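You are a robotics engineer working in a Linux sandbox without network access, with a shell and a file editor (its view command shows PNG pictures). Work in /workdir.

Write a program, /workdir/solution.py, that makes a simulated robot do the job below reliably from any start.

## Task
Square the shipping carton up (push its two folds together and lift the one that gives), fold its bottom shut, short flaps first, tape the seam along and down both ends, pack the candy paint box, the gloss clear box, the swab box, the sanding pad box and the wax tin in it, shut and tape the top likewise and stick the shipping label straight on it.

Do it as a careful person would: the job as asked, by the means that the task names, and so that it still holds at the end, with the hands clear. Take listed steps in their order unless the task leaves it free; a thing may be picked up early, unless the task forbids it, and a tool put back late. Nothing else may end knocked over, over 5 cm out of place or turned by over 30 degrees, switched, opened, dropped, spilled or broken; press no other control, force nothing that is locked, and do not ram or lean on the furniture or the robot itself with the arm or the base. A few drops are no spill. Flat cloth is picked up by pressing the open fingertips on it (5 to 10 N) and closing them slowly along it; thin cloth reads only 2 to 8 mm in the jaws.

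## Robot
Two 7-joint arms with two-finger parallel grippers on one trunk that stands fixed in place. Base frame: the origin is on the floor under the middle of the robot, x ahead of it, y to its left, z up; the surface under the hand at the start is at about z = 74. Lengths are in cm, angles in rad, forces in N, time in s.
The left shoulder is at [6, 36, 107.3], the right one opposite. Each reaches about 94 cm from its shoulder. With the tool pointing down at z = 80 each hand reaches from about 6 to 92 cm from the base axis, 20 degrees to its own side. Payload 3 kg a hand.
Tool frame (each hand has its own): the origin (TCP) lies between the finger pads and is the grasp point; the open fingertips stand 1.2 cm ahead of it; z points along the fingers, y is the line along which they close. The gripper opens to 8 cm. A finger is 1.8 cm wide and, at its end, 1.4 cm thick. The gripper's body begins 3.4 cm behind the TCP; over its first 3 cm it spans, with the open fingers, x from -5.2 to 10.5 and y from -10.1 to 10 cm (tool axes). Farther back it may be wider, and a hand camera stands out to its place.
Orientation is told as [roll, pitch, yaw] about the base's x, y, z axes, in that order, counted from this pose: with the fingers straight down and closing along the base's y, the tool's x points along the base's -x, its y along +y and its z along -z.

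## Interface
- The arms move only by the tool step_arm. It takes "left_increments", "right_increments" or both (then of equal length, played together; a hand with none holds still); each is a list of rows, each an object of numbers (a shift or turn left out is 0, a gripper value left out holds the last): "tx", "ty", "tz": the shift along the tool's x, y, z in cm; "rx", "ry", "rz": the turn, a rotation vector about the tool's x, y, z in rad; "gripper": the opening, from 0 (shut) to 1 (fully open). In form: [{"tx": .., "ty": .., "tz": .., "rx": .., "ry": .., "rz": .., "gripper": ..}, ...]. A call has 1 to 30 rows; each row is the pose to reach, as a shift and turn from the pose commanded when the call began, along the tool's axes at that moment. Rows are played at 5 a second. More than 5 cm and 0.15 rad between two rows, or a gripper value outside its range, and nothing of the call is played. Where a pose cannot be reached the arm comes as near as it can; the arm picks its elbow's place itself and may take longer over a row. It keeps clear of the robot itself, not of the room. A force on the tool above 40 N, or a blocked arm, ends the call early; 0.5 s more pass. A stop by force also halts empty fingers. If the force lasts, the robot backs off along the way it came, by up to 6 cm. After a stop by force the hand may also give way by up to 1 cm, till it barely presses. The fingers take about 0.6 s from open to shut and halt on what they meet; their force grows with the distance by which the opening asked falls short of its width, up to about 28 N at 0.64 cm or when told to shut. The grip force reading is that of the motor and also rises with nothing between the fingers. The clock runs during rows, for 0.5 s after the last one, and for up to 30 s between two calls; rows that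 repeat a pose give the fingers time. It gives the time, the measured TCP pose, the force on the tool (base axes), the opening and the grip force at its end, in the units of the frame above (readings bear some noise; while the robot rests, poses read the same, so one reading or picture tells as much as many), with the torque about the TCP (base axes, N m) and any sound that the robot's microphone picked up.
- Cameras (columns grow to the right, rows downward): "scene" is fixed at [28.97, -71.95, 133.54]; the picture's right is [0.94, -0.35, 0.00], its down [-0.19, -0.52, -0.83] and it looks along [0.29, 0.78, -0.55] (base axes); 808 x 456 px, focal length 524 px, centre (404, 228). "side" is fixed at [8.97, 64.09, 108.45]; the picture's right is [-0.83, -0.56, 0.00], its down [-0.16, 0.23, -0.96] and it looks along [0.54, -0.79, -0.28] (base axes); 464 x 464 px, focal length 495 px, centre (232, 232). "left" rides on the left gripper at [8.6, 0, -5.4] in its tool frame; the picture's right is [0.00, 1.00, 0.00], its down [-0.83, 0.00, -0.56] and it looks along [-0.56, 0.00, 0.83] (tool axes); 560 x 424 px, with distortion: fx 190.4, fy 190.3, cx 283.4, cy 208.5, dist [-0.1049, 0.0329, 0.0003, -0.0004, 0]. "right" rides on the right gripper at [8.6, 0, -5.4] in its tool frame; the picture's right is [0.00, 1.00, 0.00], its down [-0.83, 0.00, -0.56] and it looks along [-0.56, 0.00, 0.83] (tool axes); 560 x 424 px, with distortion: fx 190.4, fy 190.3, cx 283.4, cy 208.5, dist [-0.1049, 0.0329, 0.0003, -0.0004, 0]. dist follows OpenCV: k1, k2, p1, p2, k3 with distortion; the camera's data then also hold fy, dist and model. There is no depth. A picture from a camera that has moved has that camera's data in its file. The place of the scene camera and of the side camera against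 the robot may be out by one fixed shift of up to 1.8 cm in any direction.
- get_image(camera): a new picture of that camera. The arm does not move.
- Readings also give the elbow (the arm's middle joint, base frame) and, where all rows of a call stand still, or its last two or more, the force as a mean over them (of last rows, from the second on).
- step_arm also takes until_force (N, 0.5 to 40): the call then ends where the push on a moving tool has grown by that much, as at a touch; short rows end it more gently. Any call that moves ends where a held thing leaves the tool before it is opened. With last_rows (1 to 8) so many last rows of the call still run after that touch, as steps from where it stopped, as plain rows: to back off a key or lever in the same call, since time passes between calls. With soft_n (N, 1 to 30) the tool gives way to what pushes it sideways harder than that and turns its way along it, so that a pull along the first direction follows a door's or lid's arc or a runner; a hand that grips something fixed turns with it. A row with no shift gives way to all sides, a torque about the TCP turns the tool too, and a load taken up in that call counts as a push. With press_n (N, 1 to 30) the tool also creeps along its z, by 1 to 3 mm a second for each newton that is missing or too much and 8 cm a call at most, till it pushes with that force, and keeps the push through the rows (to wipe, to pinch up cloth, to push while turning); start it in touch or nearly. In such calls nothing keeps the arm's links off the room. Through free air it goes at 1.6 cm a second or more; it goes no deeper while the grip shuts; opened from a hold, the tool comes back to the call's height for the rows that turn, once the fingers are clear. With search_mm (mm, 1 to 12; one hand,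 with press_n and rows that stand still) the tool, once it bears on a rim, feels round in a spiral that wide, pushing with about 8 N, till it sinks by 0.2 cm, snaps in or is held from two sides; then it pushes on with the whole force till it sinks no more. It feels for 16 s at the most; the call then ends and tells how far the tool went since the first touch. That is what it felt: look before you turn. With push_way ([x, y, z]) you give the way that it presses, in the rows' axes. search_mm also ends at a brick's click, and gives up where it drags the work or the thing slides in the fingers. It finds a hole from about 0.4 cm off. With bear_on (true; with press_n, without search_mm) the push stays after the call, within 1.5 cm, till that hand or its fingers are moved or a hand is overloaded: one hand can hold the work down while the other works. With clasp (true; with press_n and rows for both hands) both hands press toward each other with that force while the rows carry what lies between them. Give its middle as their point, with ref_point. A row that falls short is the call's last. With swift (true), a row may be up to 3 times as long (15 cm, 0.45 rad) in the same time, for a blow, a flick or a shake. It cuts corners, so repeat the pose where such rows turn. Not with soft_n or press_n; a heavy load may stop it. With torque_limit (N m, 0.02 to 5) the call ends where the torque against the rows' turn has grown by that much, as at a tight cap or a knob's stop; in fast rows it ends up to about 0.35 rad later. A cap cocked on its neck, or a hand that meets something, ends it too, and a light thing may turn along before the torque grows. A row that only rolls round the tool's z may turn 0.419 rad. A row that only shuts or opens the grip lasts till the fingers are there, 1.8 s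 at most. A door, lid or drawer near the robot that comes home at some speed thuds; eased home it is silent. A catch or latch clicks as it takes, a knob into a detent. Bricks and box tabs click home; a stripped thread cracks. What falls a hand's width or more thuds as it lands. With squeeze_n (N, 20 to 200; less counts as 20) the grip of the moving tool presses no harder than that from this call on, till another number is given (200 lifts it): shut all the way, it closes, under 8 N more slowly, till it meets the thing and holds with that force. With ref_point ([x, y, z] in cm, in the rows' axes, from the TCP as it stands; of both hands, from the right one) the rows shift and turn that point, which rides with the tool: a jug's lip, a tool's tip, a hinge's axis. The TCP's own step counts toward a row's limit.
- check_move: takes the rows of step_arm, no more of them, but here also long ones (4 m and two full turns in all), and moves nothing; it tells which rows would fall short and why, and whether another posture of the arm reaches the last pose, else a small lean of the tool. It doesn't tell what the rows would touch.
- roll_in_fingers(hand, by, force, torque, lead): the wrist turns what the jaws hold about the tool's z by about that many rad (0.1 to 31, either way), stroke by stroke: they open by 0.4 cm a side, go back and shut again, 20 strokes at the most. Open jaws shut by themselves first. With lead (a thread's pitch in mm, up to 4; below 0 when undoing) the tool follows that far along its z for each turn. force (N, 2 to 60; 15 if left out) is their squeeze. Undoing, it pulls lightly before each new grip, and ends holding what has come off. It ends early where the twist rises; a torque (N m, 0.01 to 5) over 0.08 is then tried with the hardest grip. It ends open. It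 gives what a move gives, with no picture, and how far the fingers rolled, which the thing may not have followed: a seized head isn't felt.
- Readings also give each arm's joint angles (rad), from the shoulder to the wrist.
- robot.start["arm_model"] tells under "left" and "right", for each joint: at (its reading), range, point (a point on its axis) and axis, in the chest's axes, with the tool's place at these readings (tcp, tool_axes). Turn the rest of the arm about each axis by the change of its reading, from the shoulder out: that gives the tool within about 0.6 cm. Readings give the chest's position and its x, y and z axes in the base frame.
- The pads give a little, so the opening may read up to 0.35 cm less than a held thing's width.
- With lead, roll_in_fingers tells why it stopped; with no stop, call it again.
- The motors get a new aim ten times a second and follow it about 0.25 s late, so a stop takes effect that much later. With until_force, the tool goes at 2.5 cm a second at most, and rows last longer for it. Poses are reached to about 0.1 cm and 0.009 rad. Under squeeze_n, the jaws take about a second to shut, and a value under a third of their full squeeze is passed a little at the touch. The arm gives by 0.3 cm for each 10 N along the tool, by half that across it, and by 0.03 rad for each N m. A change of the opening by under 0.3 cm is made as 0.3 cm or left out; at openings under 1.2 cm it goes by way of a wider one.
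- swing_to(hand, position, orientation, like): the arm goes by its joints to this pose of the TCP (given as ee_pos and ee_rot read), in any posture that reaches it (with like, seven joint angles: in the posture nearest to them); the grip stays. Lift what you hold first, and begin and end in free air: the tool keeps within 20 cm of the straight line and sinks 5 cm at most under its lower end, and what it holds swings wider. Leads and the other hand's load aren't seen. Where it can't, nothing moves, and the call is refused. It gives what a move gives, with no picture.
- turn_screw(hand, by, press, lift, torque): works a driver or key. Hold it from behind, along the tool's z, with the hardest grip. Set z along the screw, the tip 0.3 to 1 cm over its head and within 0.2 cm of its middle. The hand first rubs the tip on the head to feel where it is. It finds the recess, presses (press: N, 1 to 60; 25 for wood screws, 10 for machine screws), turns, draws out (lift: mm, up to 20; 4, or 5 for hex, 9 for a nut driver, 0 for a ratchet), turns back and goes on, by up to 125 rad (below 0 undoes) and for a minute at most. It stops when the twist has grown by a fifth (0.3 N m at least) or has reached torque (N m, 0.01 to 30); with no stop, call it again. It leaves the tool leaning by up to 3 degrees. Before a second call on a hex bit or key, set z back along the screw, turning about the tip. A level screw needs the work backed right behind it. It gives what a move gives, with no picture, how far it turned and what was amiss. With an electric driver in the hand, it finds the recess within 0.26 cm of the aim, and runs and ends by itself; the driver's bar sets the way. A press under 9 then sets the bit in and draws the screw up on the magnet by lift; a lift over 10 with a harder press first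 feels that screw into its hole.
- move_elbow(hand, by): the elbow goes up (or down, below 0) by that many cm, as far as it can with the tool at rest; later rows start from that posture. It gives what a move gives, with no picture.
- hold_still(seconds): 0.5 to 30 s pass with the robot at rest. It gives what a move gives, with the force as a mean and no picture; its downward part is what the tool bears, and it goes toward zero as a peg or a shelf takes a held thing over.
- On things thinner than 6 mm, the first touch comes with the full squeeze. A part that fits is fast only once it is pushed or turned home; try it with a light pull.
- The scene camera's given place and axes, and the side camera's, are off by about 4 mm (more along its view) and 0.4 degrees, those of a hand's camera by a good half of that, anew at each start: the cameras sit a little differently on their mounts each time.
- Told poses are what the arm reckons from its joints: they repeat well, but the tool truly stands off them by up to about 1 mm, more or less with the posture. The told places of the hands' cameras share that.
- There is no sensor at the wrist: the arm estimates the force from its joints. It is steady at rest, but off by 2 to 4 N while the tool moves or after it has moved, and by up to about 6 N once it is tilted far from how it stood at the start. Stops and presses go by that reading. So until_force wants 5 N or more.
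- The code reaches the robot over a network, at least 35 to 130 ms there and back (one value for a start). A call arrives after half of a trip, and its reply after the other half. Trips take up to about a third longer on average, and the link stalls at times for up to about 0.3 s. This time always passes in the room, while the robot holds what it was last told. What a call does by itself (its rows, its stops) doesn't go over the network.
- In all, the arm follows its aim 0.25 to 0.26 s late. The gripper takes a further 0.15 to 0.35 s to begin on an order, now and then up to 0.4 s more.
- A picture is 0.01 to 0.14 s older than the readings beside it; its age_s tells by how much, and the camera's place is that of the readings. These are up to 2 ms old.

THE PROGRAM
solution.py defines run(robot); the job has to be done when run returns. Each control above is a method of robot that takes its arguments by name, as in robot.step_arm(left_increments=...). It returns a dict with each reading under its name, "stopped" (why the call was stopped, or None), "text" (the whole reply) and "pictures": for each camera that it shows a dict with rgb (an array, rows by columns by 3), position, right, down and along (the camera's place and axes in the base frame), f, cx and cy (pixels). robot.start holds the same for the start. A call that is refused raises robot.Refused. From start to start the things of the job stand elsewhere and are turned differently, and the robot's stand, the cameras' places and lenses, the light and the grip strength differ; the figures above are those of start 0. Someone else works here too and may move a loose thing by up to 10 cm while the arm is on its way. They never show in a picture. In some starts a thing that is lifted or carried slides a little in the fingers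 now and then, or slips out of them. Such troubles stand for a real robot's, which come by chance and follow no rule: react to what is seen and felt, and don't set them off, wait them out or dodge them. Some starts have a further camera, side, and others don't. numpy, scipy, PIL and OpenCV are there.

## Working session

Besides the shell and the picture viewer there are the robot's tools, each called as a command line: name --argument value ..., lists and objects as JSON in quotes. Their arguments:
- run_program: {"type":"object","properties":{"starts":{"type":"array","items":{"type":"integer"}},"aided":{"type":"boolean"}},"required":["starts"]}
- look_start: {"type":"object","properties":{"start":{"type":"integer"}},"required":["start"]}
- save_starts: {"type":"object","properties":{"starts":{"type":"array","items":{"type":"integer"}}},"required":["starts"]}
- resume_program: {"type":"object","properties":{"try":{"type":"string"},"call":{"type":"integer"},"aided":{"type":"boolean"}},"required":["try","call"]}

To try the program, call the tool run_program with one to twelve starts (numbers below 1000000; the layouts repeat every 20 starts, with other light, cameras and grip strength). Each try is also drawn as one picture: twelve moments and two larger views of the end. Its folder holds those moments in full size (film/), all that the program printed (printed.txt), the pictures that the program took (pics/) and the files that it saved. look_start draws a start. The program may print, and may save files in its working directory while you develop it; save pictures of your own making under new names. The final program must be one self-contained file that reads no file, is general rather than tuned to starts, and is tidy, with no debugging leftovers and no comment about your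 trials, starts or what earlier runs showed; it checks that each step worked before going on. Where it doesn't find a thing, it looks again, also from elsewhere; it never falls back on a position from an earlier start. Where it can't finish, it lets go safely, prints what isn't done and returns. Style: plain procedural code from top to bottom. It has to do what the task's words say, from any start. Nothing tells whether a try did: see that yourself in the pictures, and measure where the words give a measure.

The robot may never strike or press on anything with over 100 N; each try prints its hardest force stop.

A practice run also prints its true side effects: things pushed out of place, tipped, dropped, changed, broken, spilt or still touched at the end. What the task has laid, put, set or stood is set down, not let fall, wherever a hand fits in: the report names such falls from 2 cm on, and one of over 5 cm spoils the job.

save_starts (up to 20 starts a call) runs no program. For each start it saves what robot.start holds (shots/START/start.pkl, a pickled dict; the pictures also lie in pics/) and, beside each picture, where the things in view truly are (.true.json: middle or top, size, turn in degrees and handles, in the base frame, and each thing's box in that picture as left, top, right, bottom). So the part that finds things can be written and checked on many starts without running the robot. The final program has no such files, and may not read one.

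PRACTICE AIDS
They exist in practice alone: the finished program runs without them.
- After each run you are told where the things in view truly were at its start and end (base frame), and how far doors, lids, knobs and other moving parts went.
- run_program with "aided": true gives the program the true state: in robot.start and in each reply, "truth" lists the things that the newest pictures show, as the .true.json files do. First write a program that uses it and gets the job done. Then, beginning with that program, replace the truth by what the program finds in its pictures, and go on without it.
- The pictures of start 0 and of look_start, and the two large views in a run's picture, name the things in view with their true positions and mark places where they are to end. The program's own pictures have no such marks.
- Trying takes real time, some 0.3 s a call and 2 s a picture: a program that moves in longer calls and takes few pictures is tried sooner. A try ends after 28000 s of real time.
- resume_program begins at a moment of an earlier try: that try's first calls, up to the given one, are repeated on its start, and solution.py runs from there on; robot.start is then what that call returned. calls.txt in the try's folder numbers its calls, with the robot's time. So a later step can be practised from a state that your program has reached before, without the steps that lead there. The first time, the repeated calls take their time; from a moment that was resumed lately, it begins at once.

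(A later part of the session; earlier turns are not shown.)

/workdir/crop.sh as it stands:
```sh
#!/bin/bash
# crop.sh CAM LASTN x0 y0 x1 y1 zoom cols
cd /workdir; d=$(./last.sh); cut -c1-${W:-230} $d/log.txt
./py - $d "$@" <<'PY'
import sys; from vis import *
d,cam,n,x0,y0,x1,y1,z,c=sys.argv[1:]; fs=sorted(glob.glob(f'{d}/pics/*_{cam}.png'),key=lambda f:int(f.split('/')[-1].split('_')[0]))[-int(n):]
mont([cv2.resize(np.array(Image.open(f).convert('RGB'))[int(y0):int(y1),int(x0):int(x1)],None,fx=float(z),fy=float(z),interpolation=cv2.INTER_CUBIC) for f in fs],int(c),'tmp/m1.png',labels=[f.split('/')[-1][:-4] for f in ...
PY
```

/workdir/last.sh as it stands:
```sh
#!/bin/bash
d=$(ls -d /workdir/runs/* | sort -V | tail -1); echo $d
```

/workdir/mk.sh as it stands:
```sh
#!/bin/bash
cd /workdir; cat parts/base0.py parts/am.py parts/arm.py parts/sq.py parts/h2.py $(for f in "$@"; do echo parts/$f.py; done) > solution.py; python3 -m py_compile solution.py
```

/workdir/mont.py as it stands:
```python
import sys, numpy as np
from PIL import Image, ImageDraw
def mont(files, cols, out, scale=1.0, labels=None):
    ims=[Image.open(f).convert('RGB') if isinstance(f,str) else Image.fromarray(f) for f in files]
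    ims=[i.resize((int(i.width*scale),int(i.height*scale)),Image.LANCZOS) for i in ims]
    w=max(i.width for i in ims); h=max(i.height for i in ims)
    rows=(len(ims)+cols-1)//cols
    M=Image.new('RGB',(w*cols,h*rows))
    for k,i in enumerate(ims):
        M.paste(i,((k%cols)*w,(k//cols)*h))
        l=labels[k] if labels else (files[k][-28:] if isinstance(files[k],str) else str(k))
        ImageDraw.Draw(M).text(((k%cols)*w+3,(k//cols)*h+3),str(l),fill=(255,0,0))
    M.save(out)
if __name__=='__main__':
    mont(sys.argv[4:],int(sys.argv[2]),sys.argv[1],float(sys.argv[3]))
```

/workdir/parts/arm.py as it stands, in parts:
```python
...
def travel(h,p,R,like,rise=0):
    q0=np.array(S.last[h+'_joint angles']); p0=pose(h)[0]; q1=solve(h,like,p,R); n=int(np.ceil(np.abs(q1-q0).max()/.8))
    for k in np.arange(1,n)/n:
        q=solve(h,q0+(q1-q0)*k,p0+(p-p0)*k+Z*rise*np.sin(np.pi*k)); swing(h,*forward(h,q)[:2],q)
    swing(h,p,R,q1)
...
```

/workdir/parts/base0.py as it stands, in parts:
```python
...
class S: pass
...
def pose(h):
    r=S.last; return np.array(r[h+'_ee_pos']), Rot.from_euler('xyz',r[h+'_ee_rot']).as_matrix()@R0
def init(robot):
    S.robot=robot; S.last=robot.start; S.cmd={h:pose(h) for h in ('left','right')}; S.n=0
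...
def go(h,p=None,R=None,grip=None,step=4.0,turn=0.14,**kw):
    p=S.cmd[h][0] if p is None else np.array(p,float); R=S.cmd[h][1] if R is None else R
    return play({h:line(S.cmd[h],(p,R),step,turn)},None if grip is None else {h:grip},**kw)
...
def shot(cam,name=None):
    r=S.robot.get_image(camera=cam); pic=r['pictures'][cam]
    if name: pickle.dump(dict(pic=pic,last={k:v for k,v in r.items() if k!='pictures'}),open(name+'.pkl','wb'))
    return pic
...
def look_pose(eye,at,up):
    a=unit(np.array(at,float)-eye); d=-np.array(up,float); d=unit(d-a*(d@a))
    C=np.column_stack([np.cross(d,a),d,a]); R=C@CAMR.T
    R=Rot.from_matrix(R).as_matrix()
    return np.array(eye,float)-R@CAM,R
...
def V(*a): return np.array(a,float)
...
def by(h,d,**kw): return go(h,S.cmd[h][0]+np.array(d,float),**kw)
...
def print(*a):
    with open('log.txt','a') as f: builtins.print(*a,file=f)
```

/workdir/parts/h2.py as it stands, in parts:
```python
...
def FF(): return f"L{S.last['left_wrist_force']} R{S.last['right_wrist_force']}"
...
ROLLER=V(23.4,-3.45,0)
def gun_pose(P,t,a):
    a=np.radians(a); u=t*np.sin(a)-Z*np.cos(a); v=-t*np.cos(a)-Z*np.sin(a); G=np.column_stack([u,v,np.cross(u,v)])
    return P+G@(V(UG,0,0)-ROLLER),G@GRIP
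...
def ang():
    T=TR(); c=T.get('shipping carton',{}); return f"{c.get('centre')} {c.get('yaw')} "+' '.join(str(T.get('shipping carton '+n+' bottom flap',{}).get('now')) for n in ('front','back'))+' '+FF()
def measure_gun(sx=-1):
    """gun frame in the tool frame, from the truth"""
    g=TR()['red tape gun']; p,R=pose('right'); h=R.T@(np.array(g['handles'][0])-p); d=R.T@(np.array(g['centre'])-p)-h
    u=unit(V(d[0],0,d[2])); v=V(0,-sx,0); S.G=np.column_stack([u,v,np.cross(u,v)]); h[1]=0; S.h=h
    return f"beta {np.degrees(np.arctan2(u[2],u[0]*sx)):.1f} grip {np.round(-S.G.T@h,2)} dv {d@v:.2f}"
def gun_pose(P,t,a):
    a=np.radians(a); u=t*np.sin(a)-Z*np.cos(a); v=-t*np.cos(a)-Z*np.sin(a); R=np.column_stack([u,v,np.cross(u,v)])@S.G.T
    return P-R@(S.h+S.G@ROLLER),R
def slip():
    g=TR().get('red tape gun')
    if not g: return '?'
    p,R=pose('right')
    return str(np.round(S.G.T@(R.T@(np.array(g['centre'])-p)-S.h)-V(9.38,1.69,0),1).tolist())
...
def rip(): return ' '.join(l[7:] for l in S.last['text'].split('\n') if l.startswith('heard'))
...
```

resume_program --try "030_start15" --call 197 --aided true

```text
start 15: the program ran to its end; ended at 360 s after 15 calls; force stops 0; side effects: pk carton back bottom is still touched; pk carton front bottom is still touched; pk gun is still touched; picture: runs/031_start15/film.png
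truly, at the start (base frame, cm): shipping carton middle [48.1, -6.5, 74.2], turned -90.0 degrees; candy paint box middle [40.6, 25.0, 76.7], turned 0.0 degrees; shipping carton inside top [43.6, -6.5, 82.8], turned -90.0 degrees; gloss clear box middle [56.6, 25.0, 76.7], turned 0.0 degrees; swab box middle [39.1, 15.0, 75.9], turned 0.0 degrees; sanding pad box middle [50.4, 15.0, 76.3], turned 0.0 degrees; wax tin middle [60.8, 15.0, 76.1], turned -90.0 degrees; shipping label middle [69.0, -28.0, 81.5], turned -90.0 degrees; shipping carton back top flap middle [57.5, -23.5, 75.2], turned to 0.0 degrees (shut 90.0, open 0.0); shipping carton right top flap middle [57.1, -27.0, 74.5], turned to -0.0 degrees (shut 90.0, open 0.0); shipping carton back wall middle [48.1, -23.5, 75.2], turned to 178.0 degrees (shut 90.0, open 0.0); shipping carton right wall middle [48.1, -27.0, 74.5], turned to 2.0 degrees (shut 90.0, open 0.0); label feeder middle [71.6, -28.0, 77.7], turned -90.0 degrees; shipping carton back bottom flap middle [38.7, -23.5, 75.2], turned to 0.0 degrees (shut 90.0, open 0.0); red tape gun middle [50.6, -46.0, 76.9], turned 5.0 degrees; shipping carton right bottom flap middle [39.1, -27.0, 74.5], turned to -0.0 degrees (shut 90.0, open 0.0)
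truly, at the end (base frame, cm): shipping carton middle [42.4, -10.1, 87.6], turned -80.0 degrees; candy paint box middle [40.6, 25.0, 76.7], turned 0.0 degrees; shipping carton inside top [50.9, -8.6, 92.1], turned -80.0 degrees; gloss clear box middle [56.6, 25.0, 76.7], turned 0.0 degrees; swab box middle [39.1, 15.0, 75.9], turned 0.0 degrees; sanding pad box middle [50.6, 20.2, 76.3], turned -8.0 degrees; wax tin middle [60.8, 15.0, 76.1], turned -90.0 degrees; shipping label middle [69.0, -28.0, 81.5], turned -90.0 degrees; shipping carton left bottom flap middle [49.5, -0.8, 92.2], turned to 91.5 degrees (shut 90.0, open 0.0); red tape gun middle [53.6, -23.8, 105.1], turned 101.0 degrees; shipping carton left wall middle [48.8, 3.4, 87.6], turned to 89.9 degrees (shut 90.0, open 0.0); shipping carton back bottom flap middle [55.2, -7.8, 92.7], turned to 90.4 degrees (shut 90.0, open 0.0); shipping carton front bottom flap middle [46.6, -9.3, 92.7], turned to 90.4 degrees (shut 90.0, open 0.0); shipping carton back wall middle [59.5, -7.0, 87.6], turned to 90.1 degrees (shut 90.0, open 0.0); shipping carton left top flap middle [48.8, 3.4, 78.6], turned to -0.0 degrees (shut 90.0, open 0.0); shipping carton right bottom flap middle [52.3, -16.3, 92.2], turned to 91.5 degrees (shut 90.0, open 0.0)
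truly, parts that move: shipping carton back top flap turns from 90 (shut) to 0 (open) degrees: 0 at the start, 0 to 1 on the way, 1 at the end; shipping carton right top flap turns from 90 (shut) to 0 (open) degrees: -0 at the start, -0 to -0 on the way, -0 at the end; shipping carton back wall turns from 90 (shut) to 0 (open) degrees: 178 at the start, 90 to 178 on the way, 90.1 at the end; shipping carton right wall turns from 90 (shut) to 0 (open) degrees: 2 at the start, 2 to 90 on the way, 89.9 at the end; shipping carton back bottom flap turns from 90 (shut) to 0 (open) degrees: 0 at the start, 0 to 90.4 on the way, 90.4 at the end; shipping carton right bottom flap turns from 90 (shut) to 0 (open) degrees: -0 at the start, -0 to 92.3 on the way, 91.5 at the end; shipping carton front bottom flap turns from 90 (shut) to 0 (open) degrees: 47.6 at the start, 47 to 90.4 on the way, 90.4 at the end; shipping carton left bottom flap turns from 90 (shut) to 0 (open) degrees: 87.3 at the start, 87.1 to 92.3 on the way, 91.5 at the end
```

```bash
cd /workdir; d=$(./last.sh); cat $d/log.txt | cut -c1-220; cat runs/030*/log.txt | tail -22 | cut -c1-220
```

```text
beta 36.0 grip [4.94 0.   1.13] dv 1.79
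[-11.78, -0.09, 1.27] [42.6, -11.5, 87.6] -80.0 90.3 90.3 L[-2.2, 1.3, 9.3] R[0.9, -0.8, -2.8]
-11.7 1.0 28 [-11.45, 0.03, 1.26]  | [42.6, -11.5, 87.6] -80.0 90.3 90.3 L[-1.9, 0.8, 9.6] R[0.9, 0.3, 2.4] [-0.0, 0.1, 0.1]
-11.3 1.0 28 [-11.19, 0.01, 1.24]  | [42.6, -11.5, 87.6] -80.0 90.3 90.3 L[-1.5, 0.9, 9.0] R[0.1, -1.9, 1.5] [-0.1, 0.0, 0.1]
-11 1.0 28 [-11.19, 0.03, 1.23]  | [42.6, -11.5, 87.6] -80.0 90.3 90.3 L[-1.5, 1.5, 9.4] R[-0.2, -5.7, 6.2] [-0.0, -0.0, 0.1]
-10.5 1.0 28 [-11.1, 0.07, 1.26]  | [42.6, -11.5, 87.6] -80.0 90.3 90.3 L[-1.1, 2.2, 9.1] R[2.9, -13.1, 11.9] [-0.1, 0.1, 0.1]
-10 1.0 28 [-10.96, 0.11, 1.27]  | [42.6, -11.4, 87.6] -80.0 90.3 90.3 L[-1.4, 5.3, 9.2] R[3.3, -16.5, 16.4] [-0.1, -0.0, 0.0]
-9 1.0 28 [-10.2, 0.28, 1.33]  | [42.6, -11.2, 87.6] -80.0 90.4 90.3 L[-2.7, 3.8, 7.9] R[5.1, -19.7, 21.5] [-0.3, 0.1, 0.1]
-8 1.0 28 [-9.18, 0.27, 1.23]  | [42.5, -10.6, 87.6] -80.0 90.4 90.4 L[-3.1, 4.8, 8.1] R[2.8, -18.3, 19.9] [-0.7, 0.2, 0.1]
-8 0.9 28 [-9.13, 0.26, 1.23]  | [42.5, -10.6, 87.6] -80.0 90.4 90.4 L[-3.2, 5.0, 8.8] R[2.9, -20.1, 22.0] [-0.7, 0.2, 0.1]
-8 0.8 28 [-9.16, 0.28, 1.09]  | [42.5, -10.6, 87.6] -80.0 90.4 90.4 L[-3.5, 5.5, 9.0] R[2.9, -18.7, 22.6] [-0.8, 0.2, 0.1]
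-8 0.7 28 [-9.19, 0.25, 1.04]  | [42.5, -10.6, 87.6] -80.0 90.4 90.4 L[-3.4, 4.9, 9.0] R[3.2, -20.6, 24.0] [-0.8, 0.1, 0.0]
-8 0.6 28 [-9.18, 0.22, 0.91]  | [42.5, -10.5, 87.6] -80.0 90.4 90.4 L[-3.7, 6.1, 9.8] R[4.4, -19.3, 22.9] [-0.8, 0.2, 0.0]
-6 0.8 27 [-6.1, 0.07, 0.58]  | [42.4, -10.1, 87.6] -80.0 90.4 90.4 L[-3.5, 1.2, 9.8] R[0.5, -0.8, -4.6] [-1.1, 0.0, 0.0]
-3 0.8 25 [-3.16, 0.15, 0.56]  | [42.4, -10.1, 87.6] -80.0 90.4 90.4 L[-3.0, -0.5, 9.6] R[0.6, 0.3, -3.3] [-1.0, 0.1, 0.1]
0 [42.6, -11.5, 87.6] -80.0 87.5 87.2 L[-1.9, -0.4, 11.7] R[1.0, 0.3, -3.6]
-0.2 [42.6, -11.5, 87.6] -80.0 89.8 89.6 L[-3.6, -1.6, 11.8] R[1.1, 0.3, -3.7]
beta 36.2 grip [5.01 0.   1.1 ] dv 1.74 [-1.75, 0.96, 1.25, 2.4, -2.03, -0.27, 1.51]
-13.9  [42.6, -11.5, 87.6] -80.0 90.0 90.0 L[-3.1, 0.9, 11.9] R[0.7, 0.0, -3.8] [-0.0, 0.0, 0.0] [-0.2, 0.0, 0.42]
-13.75  [42.6, -11.5, 87.6] -80.0 90.0 90.0 L[-2.9, 0.7, 11.4] R[0.4, -0.7, -3.3] [0.0, 0.0, 0.1] [-0.26, 0.02, 0.41]
-13.6  [42.6, -11.5, 87.6] -80.0 90.1 90.0 L[-2.7, 0.5, 11.4] R[0.6, -2.6, -3.4] [-0.1, 0.0, -0.0] [-0.37, 0.0, 0.45]
-13.45 rip [42.6, -11.5, 87.6] -80.0 90.1 90.0 L[-2.9, 1.3, 11.7] R[2.0, -4.1, -3.3] [0.0, 0.1, 0.1] [-0.55, 0.1, 0.51]
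-13.25 -3.5 45  | [42.6, -11.5, 87.7] -80.0 90.1 90.0 L[-2.9, 1.3, 11.3] R[2.6, -6.6, -1.5] [-0.0, 0.1, 0.0] [-1.79, 1.04, 1.3, 2.44, -2.04, -0.17, 1.48]
-13.25 -2 45  | [42.6, -11.5, 87.7] -80.0 90.1 90.0 L[-2.8, 1.3, 11.4] R[1.6, -3.6, -4.8] [0.0, 0.1, 0.0] [-1.79, 0.97, 1.32, 2.44, -2.0, -0.22, 1.5]
-13.25 -0.6 45 rip | [42.6, -11.5, 87.7] -80.0 90.1 90.1 L[-3.4, 1.5, 11.6] R[1.3, -2.9, -5.5] [-0.0, 0.1, 0.0] [-1.8, 0.9, 1.35, 2.44, -2.0, -0.26, 1.56]
-13.1 0.2 40  | [42.6, -11.5, 87.7] -80.0 90.3 90.2 L[-3.0, 0.9, 9.2] R[2.8, -5.7, -1.0] [0.0, 0.1, 0.1] [-1.85, 0.81, 1.45, 2.46, -1.97, -0.24, 1.57]
-12.7 0.75 34 rip | [42.6, -11.5, 87.6] -80.0 90.3 90.2 L[-2.8, 1.4, 9.7] R[1.1, 0.2, -4.5] [-0.0, 0.0, 0.0] [-1.92, 0.72, 1.58, 2.49, -1.95, -0.21, 1.58]
-12 1.0 28  | [42.6, -11.5, 87.6] -80.0 90.3 90.3 L[-2.2, 1.3, 9.3] R[0.9, -0.8, -2.8] [-0.0, 0.0, 0.0] [-2.0, 0.67, 1.74, 2.52, -1.93, -0.15, 1.59]
-8 1.0 27  | [42.6, -11.3, 87.6] -80.0 90.3 90.3 L[-1.9, 2.0, 8.9] R[-1.0, -1.0, -1.7] [-0.5, 0.0, 0.2] [-1.96, 0.78, 1.82, 2.58, -1.95, 0.04, 1.63]
-3 1.0 25  | [42.6, -11.3, 87.6] -80.0 90.3 90.3 L[-2.4, 2.0, 8.9] R[1.6, -0.1, -3.4] [-0.4, -0.0, 0.1] [-1.85, 0.88, 1.9, 2.62, -1.97, 0.26, 1.7]
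left off [42.5, -11.3, 87.6] -80.0 90.1 90.1 L[-0.9, -0.9, -0.8] R[1.8, 1.2, -2.9]
2 1.0 2 snap | [42.5, -11.3, 87.6] -80.0 90.1 90.1 L[-2.5, -0.5, -0.5] R[2.2, -0.2, -3.6] [-0.5, 0.0, 0.2] [-1.76, 0.63, 2.3, 2.57, -1.67, 0.61, 1.59]
7 1.0 -22  | [42.5, -11.3, 87.6] -80.0 90.1 90.1 L[-2.4, -1.3, 0.0] R[1.5, 0.1, -2.8] [-0.5, 0.0, 0.1] [-1.53, 0.26, 2.45, 2.33, -1.41, 0.93, 1.42]
12 1.0 -45  | [42.5, -11.3, 87.6] -80.0 90.1 90.1 L[-2.1, -1.1, 0.4] R[1.4, 0.1, -2.8] [-0.5, 0.0, 0.1] [-1.39, -0.23, 2.46, 1.98, -1.16, 1.12, 1.16]
12.9 0.8 -52  | [42.5, -11.3, 87.6] -80.0 90.1 90.1 L[-1.9, -1.1, 0.5] R[2.0, -0.8, -0.8] [-0.5, -0.0, 0.1] [-1.38, -0.37, 2.47, 1.88, -1.1, 1.16, 1.07]
13.5 0.2 -60  | [42.5, -11.3, 87.6] -80.0 90.1 90.1 L[-1.5, -1.6, 0.8] R[1.1, -0.2, -1.1] [-0.5, 0.0, 0.1] [-1.31, -0.54, 2.4, 1.78, -1.02, 1.18, 0.97]
13.65 -0.8 -70  | [42.5, -11.3, 87.6] -80.0 90.1 90.1 L[-1.7, -1.8, 0.5] R[1.5, -0.1, -2.1] [-0.4, -0.0, 0.1] [-1.33, -0.72, 2.42, 1.67, -0.98, 1.25, 0.86]
```

```bash
cd /workdir; cat > parts/t6.py <<'EOF'
def run(robot):
    init(robot); shot('right'); C=V(51.1,-10.0,92.9); l=V(-0.17238033,0.98503047,0); b=np.cross(l,Z)
    print(measure_gun(1))
    def G(s,z,a): return gun_pose(C+l*s+Z*z,l,a)
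    def where():
        p,R=pose('right'); d=p+R@(S.h+S.G@ROLLER)-C; return np.round([d@l,d@b,d[2]],2).tolist()
    def run_(pts):
        for s,z,a in pts:
            ok=go('right',*G(s,z,a),step=.5,turn=.05); print(round(s,2),z,a,where(),rip(),'|',ang(),slip())
            if not ok: raise SystemExit
    print(where(),ang())
    run_([(-12,1.8,28),(-10,1.8,28)])
    run_([(-10,z,28) for z in (1.4,1.2,1.0,.9)])
    run_([(s,.9,28) for s in (-9.7,-9.4,-9,-8.6)])
    run_([(-9,1.8,28),(-7,1.8,15),(-7,1.2,15),(-7,.9,15)])
    run_([(s,.9,15) for s in (-6.7,-6.4,-6,-5.5,-5)])
    shot('scene'); shot('side')
EOF
./mk.sh t6
```

```text
(no output)
```

resume_program --try "030_start15" --call 197 --aided true

```text
start 15: the program ran to its end; ended at 366 s after 22 calls; force stops 0; side effects: pk carton back bottom is still touched; pk carton front bottom is still touched; pk gun is still touched; picture: runs/032_start15/film.png
truly, at the start (base frame, cm): shipping carton middle [48.1, -6.5, 74.2], turned -90.0 degrees; candy paint box middle [40.6, 25.0, 76.7], turned 0.0 degrees; shipping carton inside top [43.6, -6.5, 82.8], turned -90.0 degrees; gloss clear box middle [56.6, 25.0, 76.7], turned 0.0 degrees; swab box middle [39.1, 15.0, 75.9], turned 0.0 degrees; sanding pad box middle [50.4, 15.0, 76.3], turned 0.0 degrees; wax tin middle [60.8, 15.0, 76.1], turned -90.0 degrees; shipping label middle [69.0, -28.0, 81.5], turned -90.0 degrees; shipping carton back top flap middle [57.5, -23.5, 75.2], turned to 0.0 degrees (shut 90.0, open 0.0); shipping carton right top flap middle [57.1, -27.0, 74.5], turned to -0.0 degrees (shut 90.0, open 0.0); shipping carton back wall middle [48.1, -23.5, 75.2], turned to 178.0 degrees (shut 90.0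, open 0.0); shipping carton right wall middle [48.1, -27.0, 74.5], turned to 2.0 degrees (shut 90.0, open 0.0); label feeder middle [71.6, -28.0, 77.7], turned -90.0 degrees; shipping carton back bottom flap middle [38.7, -23.5, 75.2], turned to 0.0 degrees (shut 90.0, open 0.0); red tape gun middle [50.6, -46.0, 76.9], turned 5.0 degrees; shipping carton right bottom flap middle [39.1, -27.0, 74.5], turned to -0.0 degrees (shut 90.0, open 0.0)
truly, at the end (base frame, cm): shipping carton middle [42.5, -11.6, 87.6], turned -80.0 degrees; candy paint box middle [40.6, 25.0, 76.7], turned 0.0 degrees; shipping carton inside top [51.1, -10.1, 92.1], turned -80.0 degrees; gloss clear box middle [56.6, 25.0, 76.7], turned 0.0 degrees; swab box middle [39.1, 15.0, 75.9], turned 0.0 degrees; sanding pad box middle [50.6, 20.2, 76.3], turned -8.0 degrees; wax tin middle [60.8, 15.0, 76.1], turned -90.0 degrees; shipping label middle [69.0, -28.0, 81.5], turned -90.0 degrees; shipping carton left bottom flap middle [49.7, -2.4, 92.3], turned to 90.0 degrees (shut 90.0, open 0.0); shipping carton left wall middle [49.0, 1.9, 87.6], turned to 89.9 degrees (shut 90.0, open 0.0); red tape gun middle [53.4, -23.3, 106.3], turned 99.0 degrees; shipping carton back bottom flap middle [55.4, -9.4, 92.7], turned to 90.3 degrees (shut 90.0, open 0.0); shipping carton front bottom flap middle [46.8, -10.9, 92.7], turned to 90.3 degrees (shut 90.0, open 0.0); shipping carton back wall middle [59.7, -8.6, 87.6], turned to 90.1 degrees (shut 90.0, open 0.0); shipping carton left top flap middle [49.0, 1.9, 78.6], turned to -0.0 degrees (shut 90.0, open 0.0); shipping carton right bottom flap middle [52.5, -17.9, 92.3], turned to 90.0 degrees (shut 90.0, open 0.0)
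truly, parts that move: shipping carton back top flap turns from 90 (shut) to 0 (open) degrees: 0 at the start, 0 to 0 on the way, 0 at the end; shipping carton right top flap turns from 90 (shut) to 0 (open) degrees: -0 at the start, -0 to -0 on the way, -0 at the end; shipping carton back wall turns from 90 (shut) to 0 (open) degrees: 178 at the start, 90.1 to 178 on the way, 90.1 at the end; shipping carton right wall turns from 90 (shut) to 0 (open) degrees: 2 at the start, 2 to 2 on the way, 2 at the end; shipping carton back bottom flap turns from 90 (shut) to 0 (open) degrees: 0 at the start, 0 to 90.3 on the way, 90.3 at the end; shipping carton right bottom flap turns from 90 (shut) to 0 (open) degrees: -0 at the start, -0 to 90 on the way, 90 at the end; shipping carton left bottom flap turns from 90 (shut) to 0 (open) degrees: 90 at the start, 90 to 90 on the way, 90 at the end; shipping carton left wall turns from 90 (shut) to 0 (open) degrees: 89.9 at the start, 89.9 to 89.9 on the way, 89.9 at the end
```

```bash
cd /workdir; ./crop.sh scene 1 250 0 650 300 2.5 1
```

```text
beta 36.0 grip [4.94 0.   1.13] dv 1.79
[-11.78, -0.09, 1.27] [42.6, -11.5, 87.6] -80.0 90.3 90.3 L[-2.2, 1.3, 9.3] R[0.9, -0.8, -2.8]
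-12 1.8 28 [-12.04, -0.04, 1.68]  | [42.6, -11.5, 87.6] -80.0 90.3 90.3 L[-2.0, 0.3, 9.1] R[1.4, 0.8, -4.4] [-0.0, 0.0, 0.0]
-10 1.8 28 [-10.04, 0.02, 1.69]  | [42.6, -11.5, 87.6] -80.0 90.3 90.3 L[-1.6, 0.8, 8.7] R[0.2, -1.7, -3.2] [-0.1, -0.0, 0.0]
-10 1.4 28 [-10.01, 0.01, 1.36]  | [42.6, -11.5, 87.6] -80.0 90.3 90.3 L[-2.0, 0.6, 9.0] R[1.4, -0.7, -0.1] [-0.0, 0.1, 0.0]
-10 1.2 28 [-9.98, 0.02, 1.34]  | [42.6, -11.5, 87.6] -80.0 90.3 90.3 L[-1.8, 1.0, 9.2] R[0.8, -0.5, 0.6] [-0.1, -0.0, 0.1]
-10 1.0 28 [-9.99, -0.01, 1.33]  | [42.6, -11.5, 87.6] -80.0 90.3 90.3 L[-1.7, 1.6, 9.4] R[1.4, -3.8, 5.7] [-0.1, 0.0, 0.0]
-10 0.9 28 [-9.99, 0.01, 1.3]  | [42.6, -11.5, 87.6] -80.0 90.3 90.3 L[-1.2, 0.3, 8.4] R[1.8, -5.5, 7.9] [-0.0, 0.0, 0.0]
-9.7 0.9 28 [-9.91, 0.05, 1.29] rip | [42.6, -11.5, 87.6] -80.0 90.3 90.3 L[-0.9, 0.3, 8.1] R[-0.3, -7.9, 9.2] [-0.1, 0.0, 0.1]
-9.4 0.9 28 [-9.69, 0.08, 1.29]  | [42.6, -11.5, 87.6] -80.0 90.3 90.3 L[-1.1, 1.2, 8.7] R[1.7, -8.1, 10.1] [-0.1, 0.0, 0.1]
-9 0.9 28 [-9.29, 0.12, 1.31]  | [42.6, -11.5, 87.6] -80.0 90.3 90.3 L[-0.8, 1.0, 8.3] R[1.8, -6.8, 9.6] [-0.0, -0.0, 0.1]
-8.6 0.9 28 [-8.85, 0.15, 1.3]  | [42.6, -11.5, 87.6] -80.0 90.3 90.3 L[-1.9, -0.1, 8.7] R[1.8, -7.4, 10.6] [-0.0, 0.0, 0.0]
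-9 1.8 28 [-9.03, -0.02, 1.63]  | [42.6, -11.5, 87.6] -80.0 90.3 90.3 L[-2.4, 0.6, 8.9] R[0.2, 0.7, -2.4] [-0.0, 0.0, 0.0]
-7 1.8 15 [-7.04, 0.05, 1.67]  | [42.6, -11.6, 87.7] -80.0 90.3 90.3 L[-0.9, -2.0, 7.9] R[1.4, -0.3, -3.3] [-0.1, 0.0, 0.0]
-7 1.2 15 [-6.99, 0.15, 1.25] rip | [42.6, -11.6, 87.6] -80.0 90.3 90.3 L[0.1, -3.4, 7.7] R[0.4, -0.9, 2.9] [-0.0, 0.1, 0.1]
-7 0.9 15 [-6.84, 0.14, 1.21]  | [42.6, -11.6, 87.6] -80.0 90.3 90.3 L[0.2, -3.3, 7.9] R[1.8, -1.1, 5.3] [-0.0, 0.0, 0.0]
-6.7 0.9 15 [-6.53, 0.17, 1.23]  | [42.6, -11.6, 87.6] -80.0 90.3 90.3 L[0.2, -3.8, 7.0] R[2.2, -1.9, 2.6] [-0.0, -0.0, 0.1]
-6.4 0.9 15 [-6.32, 0.14, 1.21]  | [42.6, -11.6, 87.6] -80.0 90.3 90.3 L[0.2, -3.3, 7.6] R[2.5, -1.3, 5.0] [-0.0, 0.0, 0.0]
-6 0.9 15 [-5.89, 0.17, 1.2] rip | [42.5, -11.6, 87.6] -80.0 90.3 90.3 L[0.4, -3.5, 7.4] R[1.9, -2.6, 5.1] [-0.0, -0.0, 0.1]
-5.5 0.9 15 [-5.38, 0.1, 1.21]  | [42.5, -11.6, 87.6] -80.0 90.3 90.3 L[0.1, -3.7, 7.4] R[3.0, -1.8, 5.2] [-0.0, 0.0, 0.0]
-5 0.9 15 [-4.78, 0.16, 1.2]  | [42.5, -11.6, 87.6] -80.0 90.3 90.3 L[0.4, -4.2, 6.6] R[1.6, -2.2, 3.8] [-0.1, 0.0, -0.0]
```

View /workdir/tmp/m1.png

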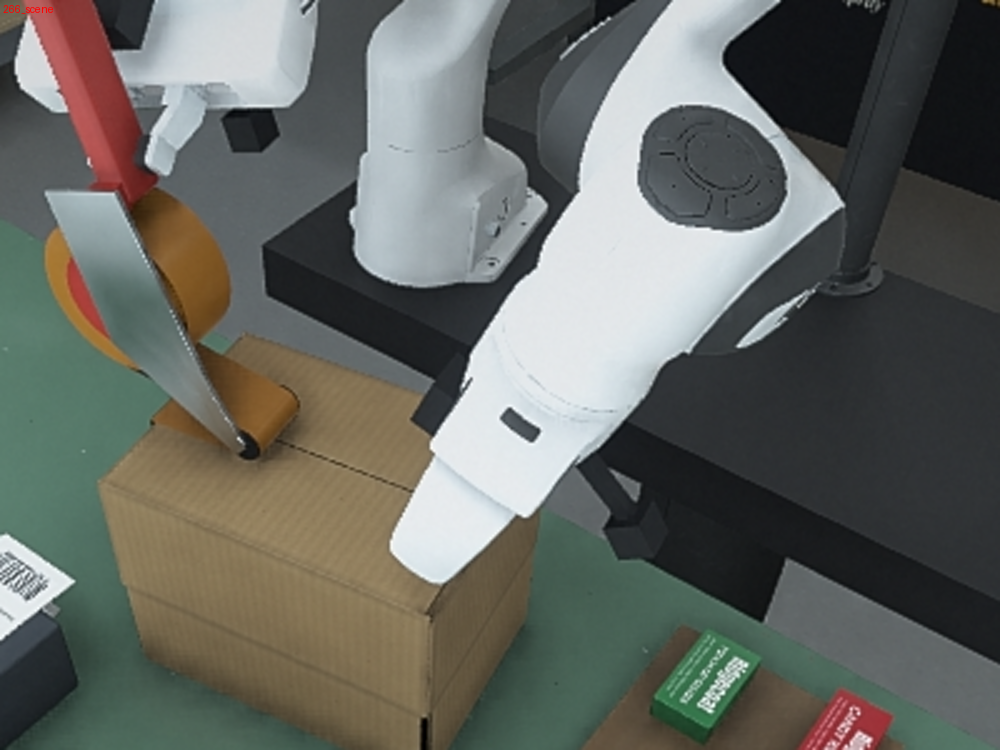

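```bash
cd /workdir; cat vis.py; ls runs/030*/pics | grep right.png | head -30
```

```text
import numpy as np, cv2, pickle, json, glob
from PIL import Image, ImageDraw
from mont import mont
def loadpic(png):
    p=json.load(open(png[:-4]+'.json')); p={k:(np.array(v,float) if isinstance(v,list) else v) for k,v in p.items()}
    p['rgb']=np.array(Image.open(png).convert('RGB')); return p
def project(pic,P):
    d=np.asarray(P,float)-pic['position']; z=d@pic['along']; zz=np.where(z>1e-3,z,np.nan)
    x=d@pic['right']/zz; y=d@pic['down']/zz
    if 'dist' in pic:
        k1,k2,p1,p2,k3=pic['dist']; r=x*x+y*y; g=1+k1*r+k2*r*r+k3*r**3
        x,y=x*g+2*p1*x*y+p2*(r+2*x*x), y*g+p1*(r+2*y*y)+2*p2*x*y
    return np.stack([pic['cx']+pic['f']*x,pic['cy']+pic.get('fy',pic['f'])*y],-1)
def rays(pic,uv):
    uv=np.asarray(uv,float); xd=(uv[...,0]-pic['cx'])/pic['f']; yd=(uv[...,1]-pic['cy'])/pic.get('fy',pic['f']); x,y=xd,yd
    if 'dist' in pic:
        k1,k2,p1,p2,k3=pic['dist']
        for _ in range(25):
            r=x*x+y*y; g=1+k1*r+k2*r*r+k3*r**3
            x,y=(xd-2*p1*x*y-p2*(r+2*x*x))/g,(yd-p1*(r+2*y*y)-2*p2*x*y)/g
    return x[...,None]*pic['right']+y[...,None]*pic['down']+pic['along']
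def onz(pic,uv,z):
    r=rays(pic,uv); return pic['position']+r*((z-pic['position'][2])/r[...,2])[...,None]
def ortho(pic,o,u,v,ur,vr,res=10,grid=0):
    a=np.arange(ur[0],ur[1],1/res); b=np.arange(vr[0],vr[1],1/res)
    P=np.array(o,float)+a[None,:,None]*np.array(u,float)+b[:,None,None]*np.array(v,float)
    m=np.nan_to_num(project(pic,P),nan=-9).astype(np.float32)
    im=cv2.remap(pic['rgb'],m[...,0],m[...,1],cv2.INTER_CUBIC)
    if grid:
        ov=im.copy()
        for g in np.arange(np.ceil(ur[0]/grid)*grid,ur[1],grid):
            x=int(round((g-ur[0])*res)); cv2.line(ov,(x,0),(x,im.shape[0]),(0,0,255),1); cv2.putText(im,f'{g:g}',(x+1,im.shape[0]-4),0,.35,(255,255,0),1)
        for g in np.arange(np.ceil(vr[0]/grid)*grid,vr[1],grid):
            y=int(round((g-vr[0])*res)); cv2.line(ov,(0,y),(im.shape[1],y),(0,0,255),1); cv2.putText(im,f'{g:g}',(2,y-1),0,.35,(255,255,0),1)
        im=cv2.addWeighted(im,.75,ov,.25,0)
    return im
def tri(obs):
    A=np.zeros((3,3)); b=np.zeros(3); L=[]
    for pic,uv in obs:
        r=rays(pic,np.array(uv,float)); r/=np.linalg.norm(r); M=np.eye(3)-np.outer(r,r); A+=M; b+=M@pic['position']; L.append((M,pic['position']))
    p=np.linalg.solve(A,b); return p,[round(float(np.linalg.norm(M@(p-c))),2) for M,c in L]
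206_right.png
210_right.png
213_right.png
220_right.png
230_right.png
```

```bash
cd /workdir; cat > parts/t6.py <<'EOF'
def run(robot):
    init(robot); shot('right'); C=V(51.1,-10.0,92.9); l=V(-0.17238033,0.98503047,0); b=np.cross(l,Z)
    print(measure_gun(1))
    def G(s,z,a): return gun_pose(C+l*s+Z*z,l,a)
    def where():
        p,R=pose('right'); d=p+R@(S.h+S.G@ROLLER)-C; return np.round([d@l,d@b,d[2]],2).tolist()
    def run_(pts):
        for s,z,a in pts:
            ok=go('right',*G(s,z,a),step=.5,turn=.05); print(round(s,2),z,a,where(),rip(),'|',FF(),slip())
            if not ok: raise SystemExit
    go('right',*G(-12,1.9,28)); go('right',*G(-7,1.9,28))
    for a in (36,32,28,24,20,15,10,5):
        go('right',*G(-7,2.2,a)); run_([(-7,1.0,a)]); go('right',*G(-7,2.2,a))
    go('right',*G(-7,4,20))
    by('left',(0,0,1.5),step=.5); by('left',(0,3,8))
    P=C-l*7+Z*5
    p,R=look_pose(P-b*13+l*6+Z*2,P,Z); travel('left',p,R,S.last['left_joint angles'],rise=5); shot('left','side')
EOF
./mk.sh t6
```

```text
(no output)
```

resume_program --try "030_start15" --call 197 --aided true

```text
start 15: the program ran to its end; ended at 381 s after 35 calls; force stops 1, the hardest at 47 N; side effects: pk carton is still touched; pk carton front bottom is still touched; pk gun is still touched; picture: runs/033_start15/film.png
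truly, at the start (base frame, cm): shipping carton middle [48.1, -6.5, 74.2], turned -90.0 degrees; candy paint box middle [40.6, 25.0, 76.7], turned 0.0 degrees; shipping carton inside top [43.6, -6.5, 82.8], turned -90.0 degrees; gloss clear box middle [56.6, 25.0, 76.7], turned 0.0 degrees; swab box middle [39.1, 15.0, 75.9], turned 0.0 degrees; sanding pad box middle [50.4, 15.0, 76.3], turned 0.0 degrees; wax tin middle [60.8, 15.0, 76.1], turned -90.0 degrees; shipping label middle [69.0, -28.0, 81.5], turned -90.0 degrees; shipping carton back top flap middle [57.5, -23.5, 75.2], turned to 0.0 degrees (shut 90.0, open 0.0); shipping carton right top flap middle [57.1, -27.0, 74.5], turned to -0.0 degrees (shut 90.0, open 0.0); shipping carton back wall middle [48.1, -23.5, 75.2], turned to 178.0 degrees (shut 90.0, open 0.0); shipping carton right wall middle [48.1, -27.0, 74.5], turned to 2.0 degrees (shut 90.0, open 0.0); label feeder middle [71.6, -28.0, 77.7], turned -90.0 degrees; shipping carton back bottom flap middle [38.7, -23.5, 75.2], turned to 0.0 degrees (shut 90.0, open 0.0); red tape gun middle [50.6, -46.0, 76.9], turned 5.0 degrees; shipping carton right bottom flap middle [39.1, -27.0, 74.5], turned to -0.0 degrees (shut 90.0, open 0.0)
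truly, at the end (base frame, cm): shipping carton middle [43.9, -11.6, 87.6], turned -80.0 degrees; candy paint box middle [40.6, 25.0, 76.7], turned 0.0 degrees; shipping carton inside top [52.4, -10.1, 92.1], turned -80.0 degrees; gloss clear box middle [56.6, 25.0, 76.7], turned 0.0 degrees; swab box middle [39.1, 15.0, 75.9], turned 0.0 degrees; sanding pad box middle [50.6, 20.2, 76.3], turned -8.0 degrees; wax tin middle [60.8, 15.0, 76.1], turned -90.0 degrees; shipping label middle [69.0, -28.0, 81.5], turned -90.0 degrees; shipping carton front bottom flap middle [48.1, -10.8, 92.7], turned to 90.3 degrees (shut 90.0, open 0.0); red tape gun middle [54.0, -26.4, 108.3], turned 101.0 degrees; shipping carton right bottom flap middle [53.8, -17.8, 92.3], turned to 90.0 degrees (shut 90.0, open 0.0); shipping carton back bottom flap middle [56.7, -9.3, 92.7], turned to 90.3 degrees (shut 90.0, open 0.0); shipping carton left bottom flap middle [51.1, -2.3, 92.3], turned to 90.0 degrees (shut 90.0, open 0.0); shipping carton right wall middle [54.6, -22.1, 87.6], turned to 89.9 degrees (shut 90.0, open 0.0); shipping carton back wall middle [61.0, -8.6, 87.6], turned to 90.1 degrees (shut 90.0, open 0.0); shipping carton left wall middle [50.4, 1.9, 87.6], turned to 89.9 degrees (shut 90.0, open 0.0)
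truly, parts that move: shipping carton back top flap turns from 90 (shut) to 0 (open) degrees: 0 at the start, 0 to 0 on the way, 0 at the end; shipping carton right top flap turns from 90 (shut) to 0 (open) degrees: -0 at the start, -0 to -0 on the way, -0 at the end; shipping carton back wall turns from 90 (shut) to 0 (open) degrees: 178 at the start, 90.1 to 178 on the way, 90.1 at the end; shipping carton right wall turns from 90 (shut) to 0 (open) degrees: 2 at the start, 2 to 89.9 on the way, 89.9 at the end; shipping carton back bottom flap turns from 90 (shut) to 0 (open) degrees: 0 at the start, 0 to 90.3 on the way, 90.3 at the end; shipping carton right bottom flap turns from 90 (shut) to 0 (open) degrees: -0 at the start, -0 to 90 on the way, 90 at the end; shipping carton left bottom flap turns from 90 (shut) to 0 (open) degrees: 90 at the start, 90 to 90 on the way, 90 at the end; shipping carton left wall turns from 90 (shut) to 0 (open) degrees: 89.9 at the start, 89.9 to 89.9 on the way, 89.9 at the end
```

```bash
cd /workdir; ./crop.sh left 1 100 50 460 350 3 1
```

```text
beta 36.0 grip [4.94 0.   1.13] dv 1.79
-7 1.0 36 [-7.11, 0.11, 1.35] rip | L[-1.0, -2.2, 8.4] R[2.3, -5.0, 5.8] [-0.1, 0.1, 0.1]
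-7 1.0 32 [-7.03, 0.11, 1.35]  | L[-1.2, -3.8, 8.0] R[1.3, -5.0, 6.4] [-0.1, -0.0, 0.1]
-7 1.0 28 [-7.02, 0.08, 1.3]  | L[-1.7, -2.4, 8.1] R[1.3, -5.3, 8.0] [-0.0, 0.1, 0.0]
-7 1.0 24 [-7.1, 0.11, 1.26]  | L[-2.3, -0.7, 10.7] R[1.0, -2.2, 5.5] [-0.0, 0.0, 0.1]
-7 1.0 20 [-6.77, 0.13, 1.23]  | L[-1.3, -2.4, 8.2] R[1.6, -0.3, 2.2] [-0.1, 0.0, 0.1]
-7 1.0 15 [-6.89, 0.06, 1.22]  | L[-1.8, -1.6, 9.2] R[1.3, -0.2, 4.6] [-0.0, 0.1, 0.1]
-7 1.0 10 [-6.93, 0.11, 1.21]  | L[-1.5, -2.0, 8.4] R[2.7, -0.6, 4.6] [-0.1, 0.0, 0.1]
-7 1.0 5 [-6.88, 0.08, 1.2]  | L[-1.1, -2.2, 8.5] R[3.0, 0.4, 3.7] [-0.1, 0.0, 0.0]
```

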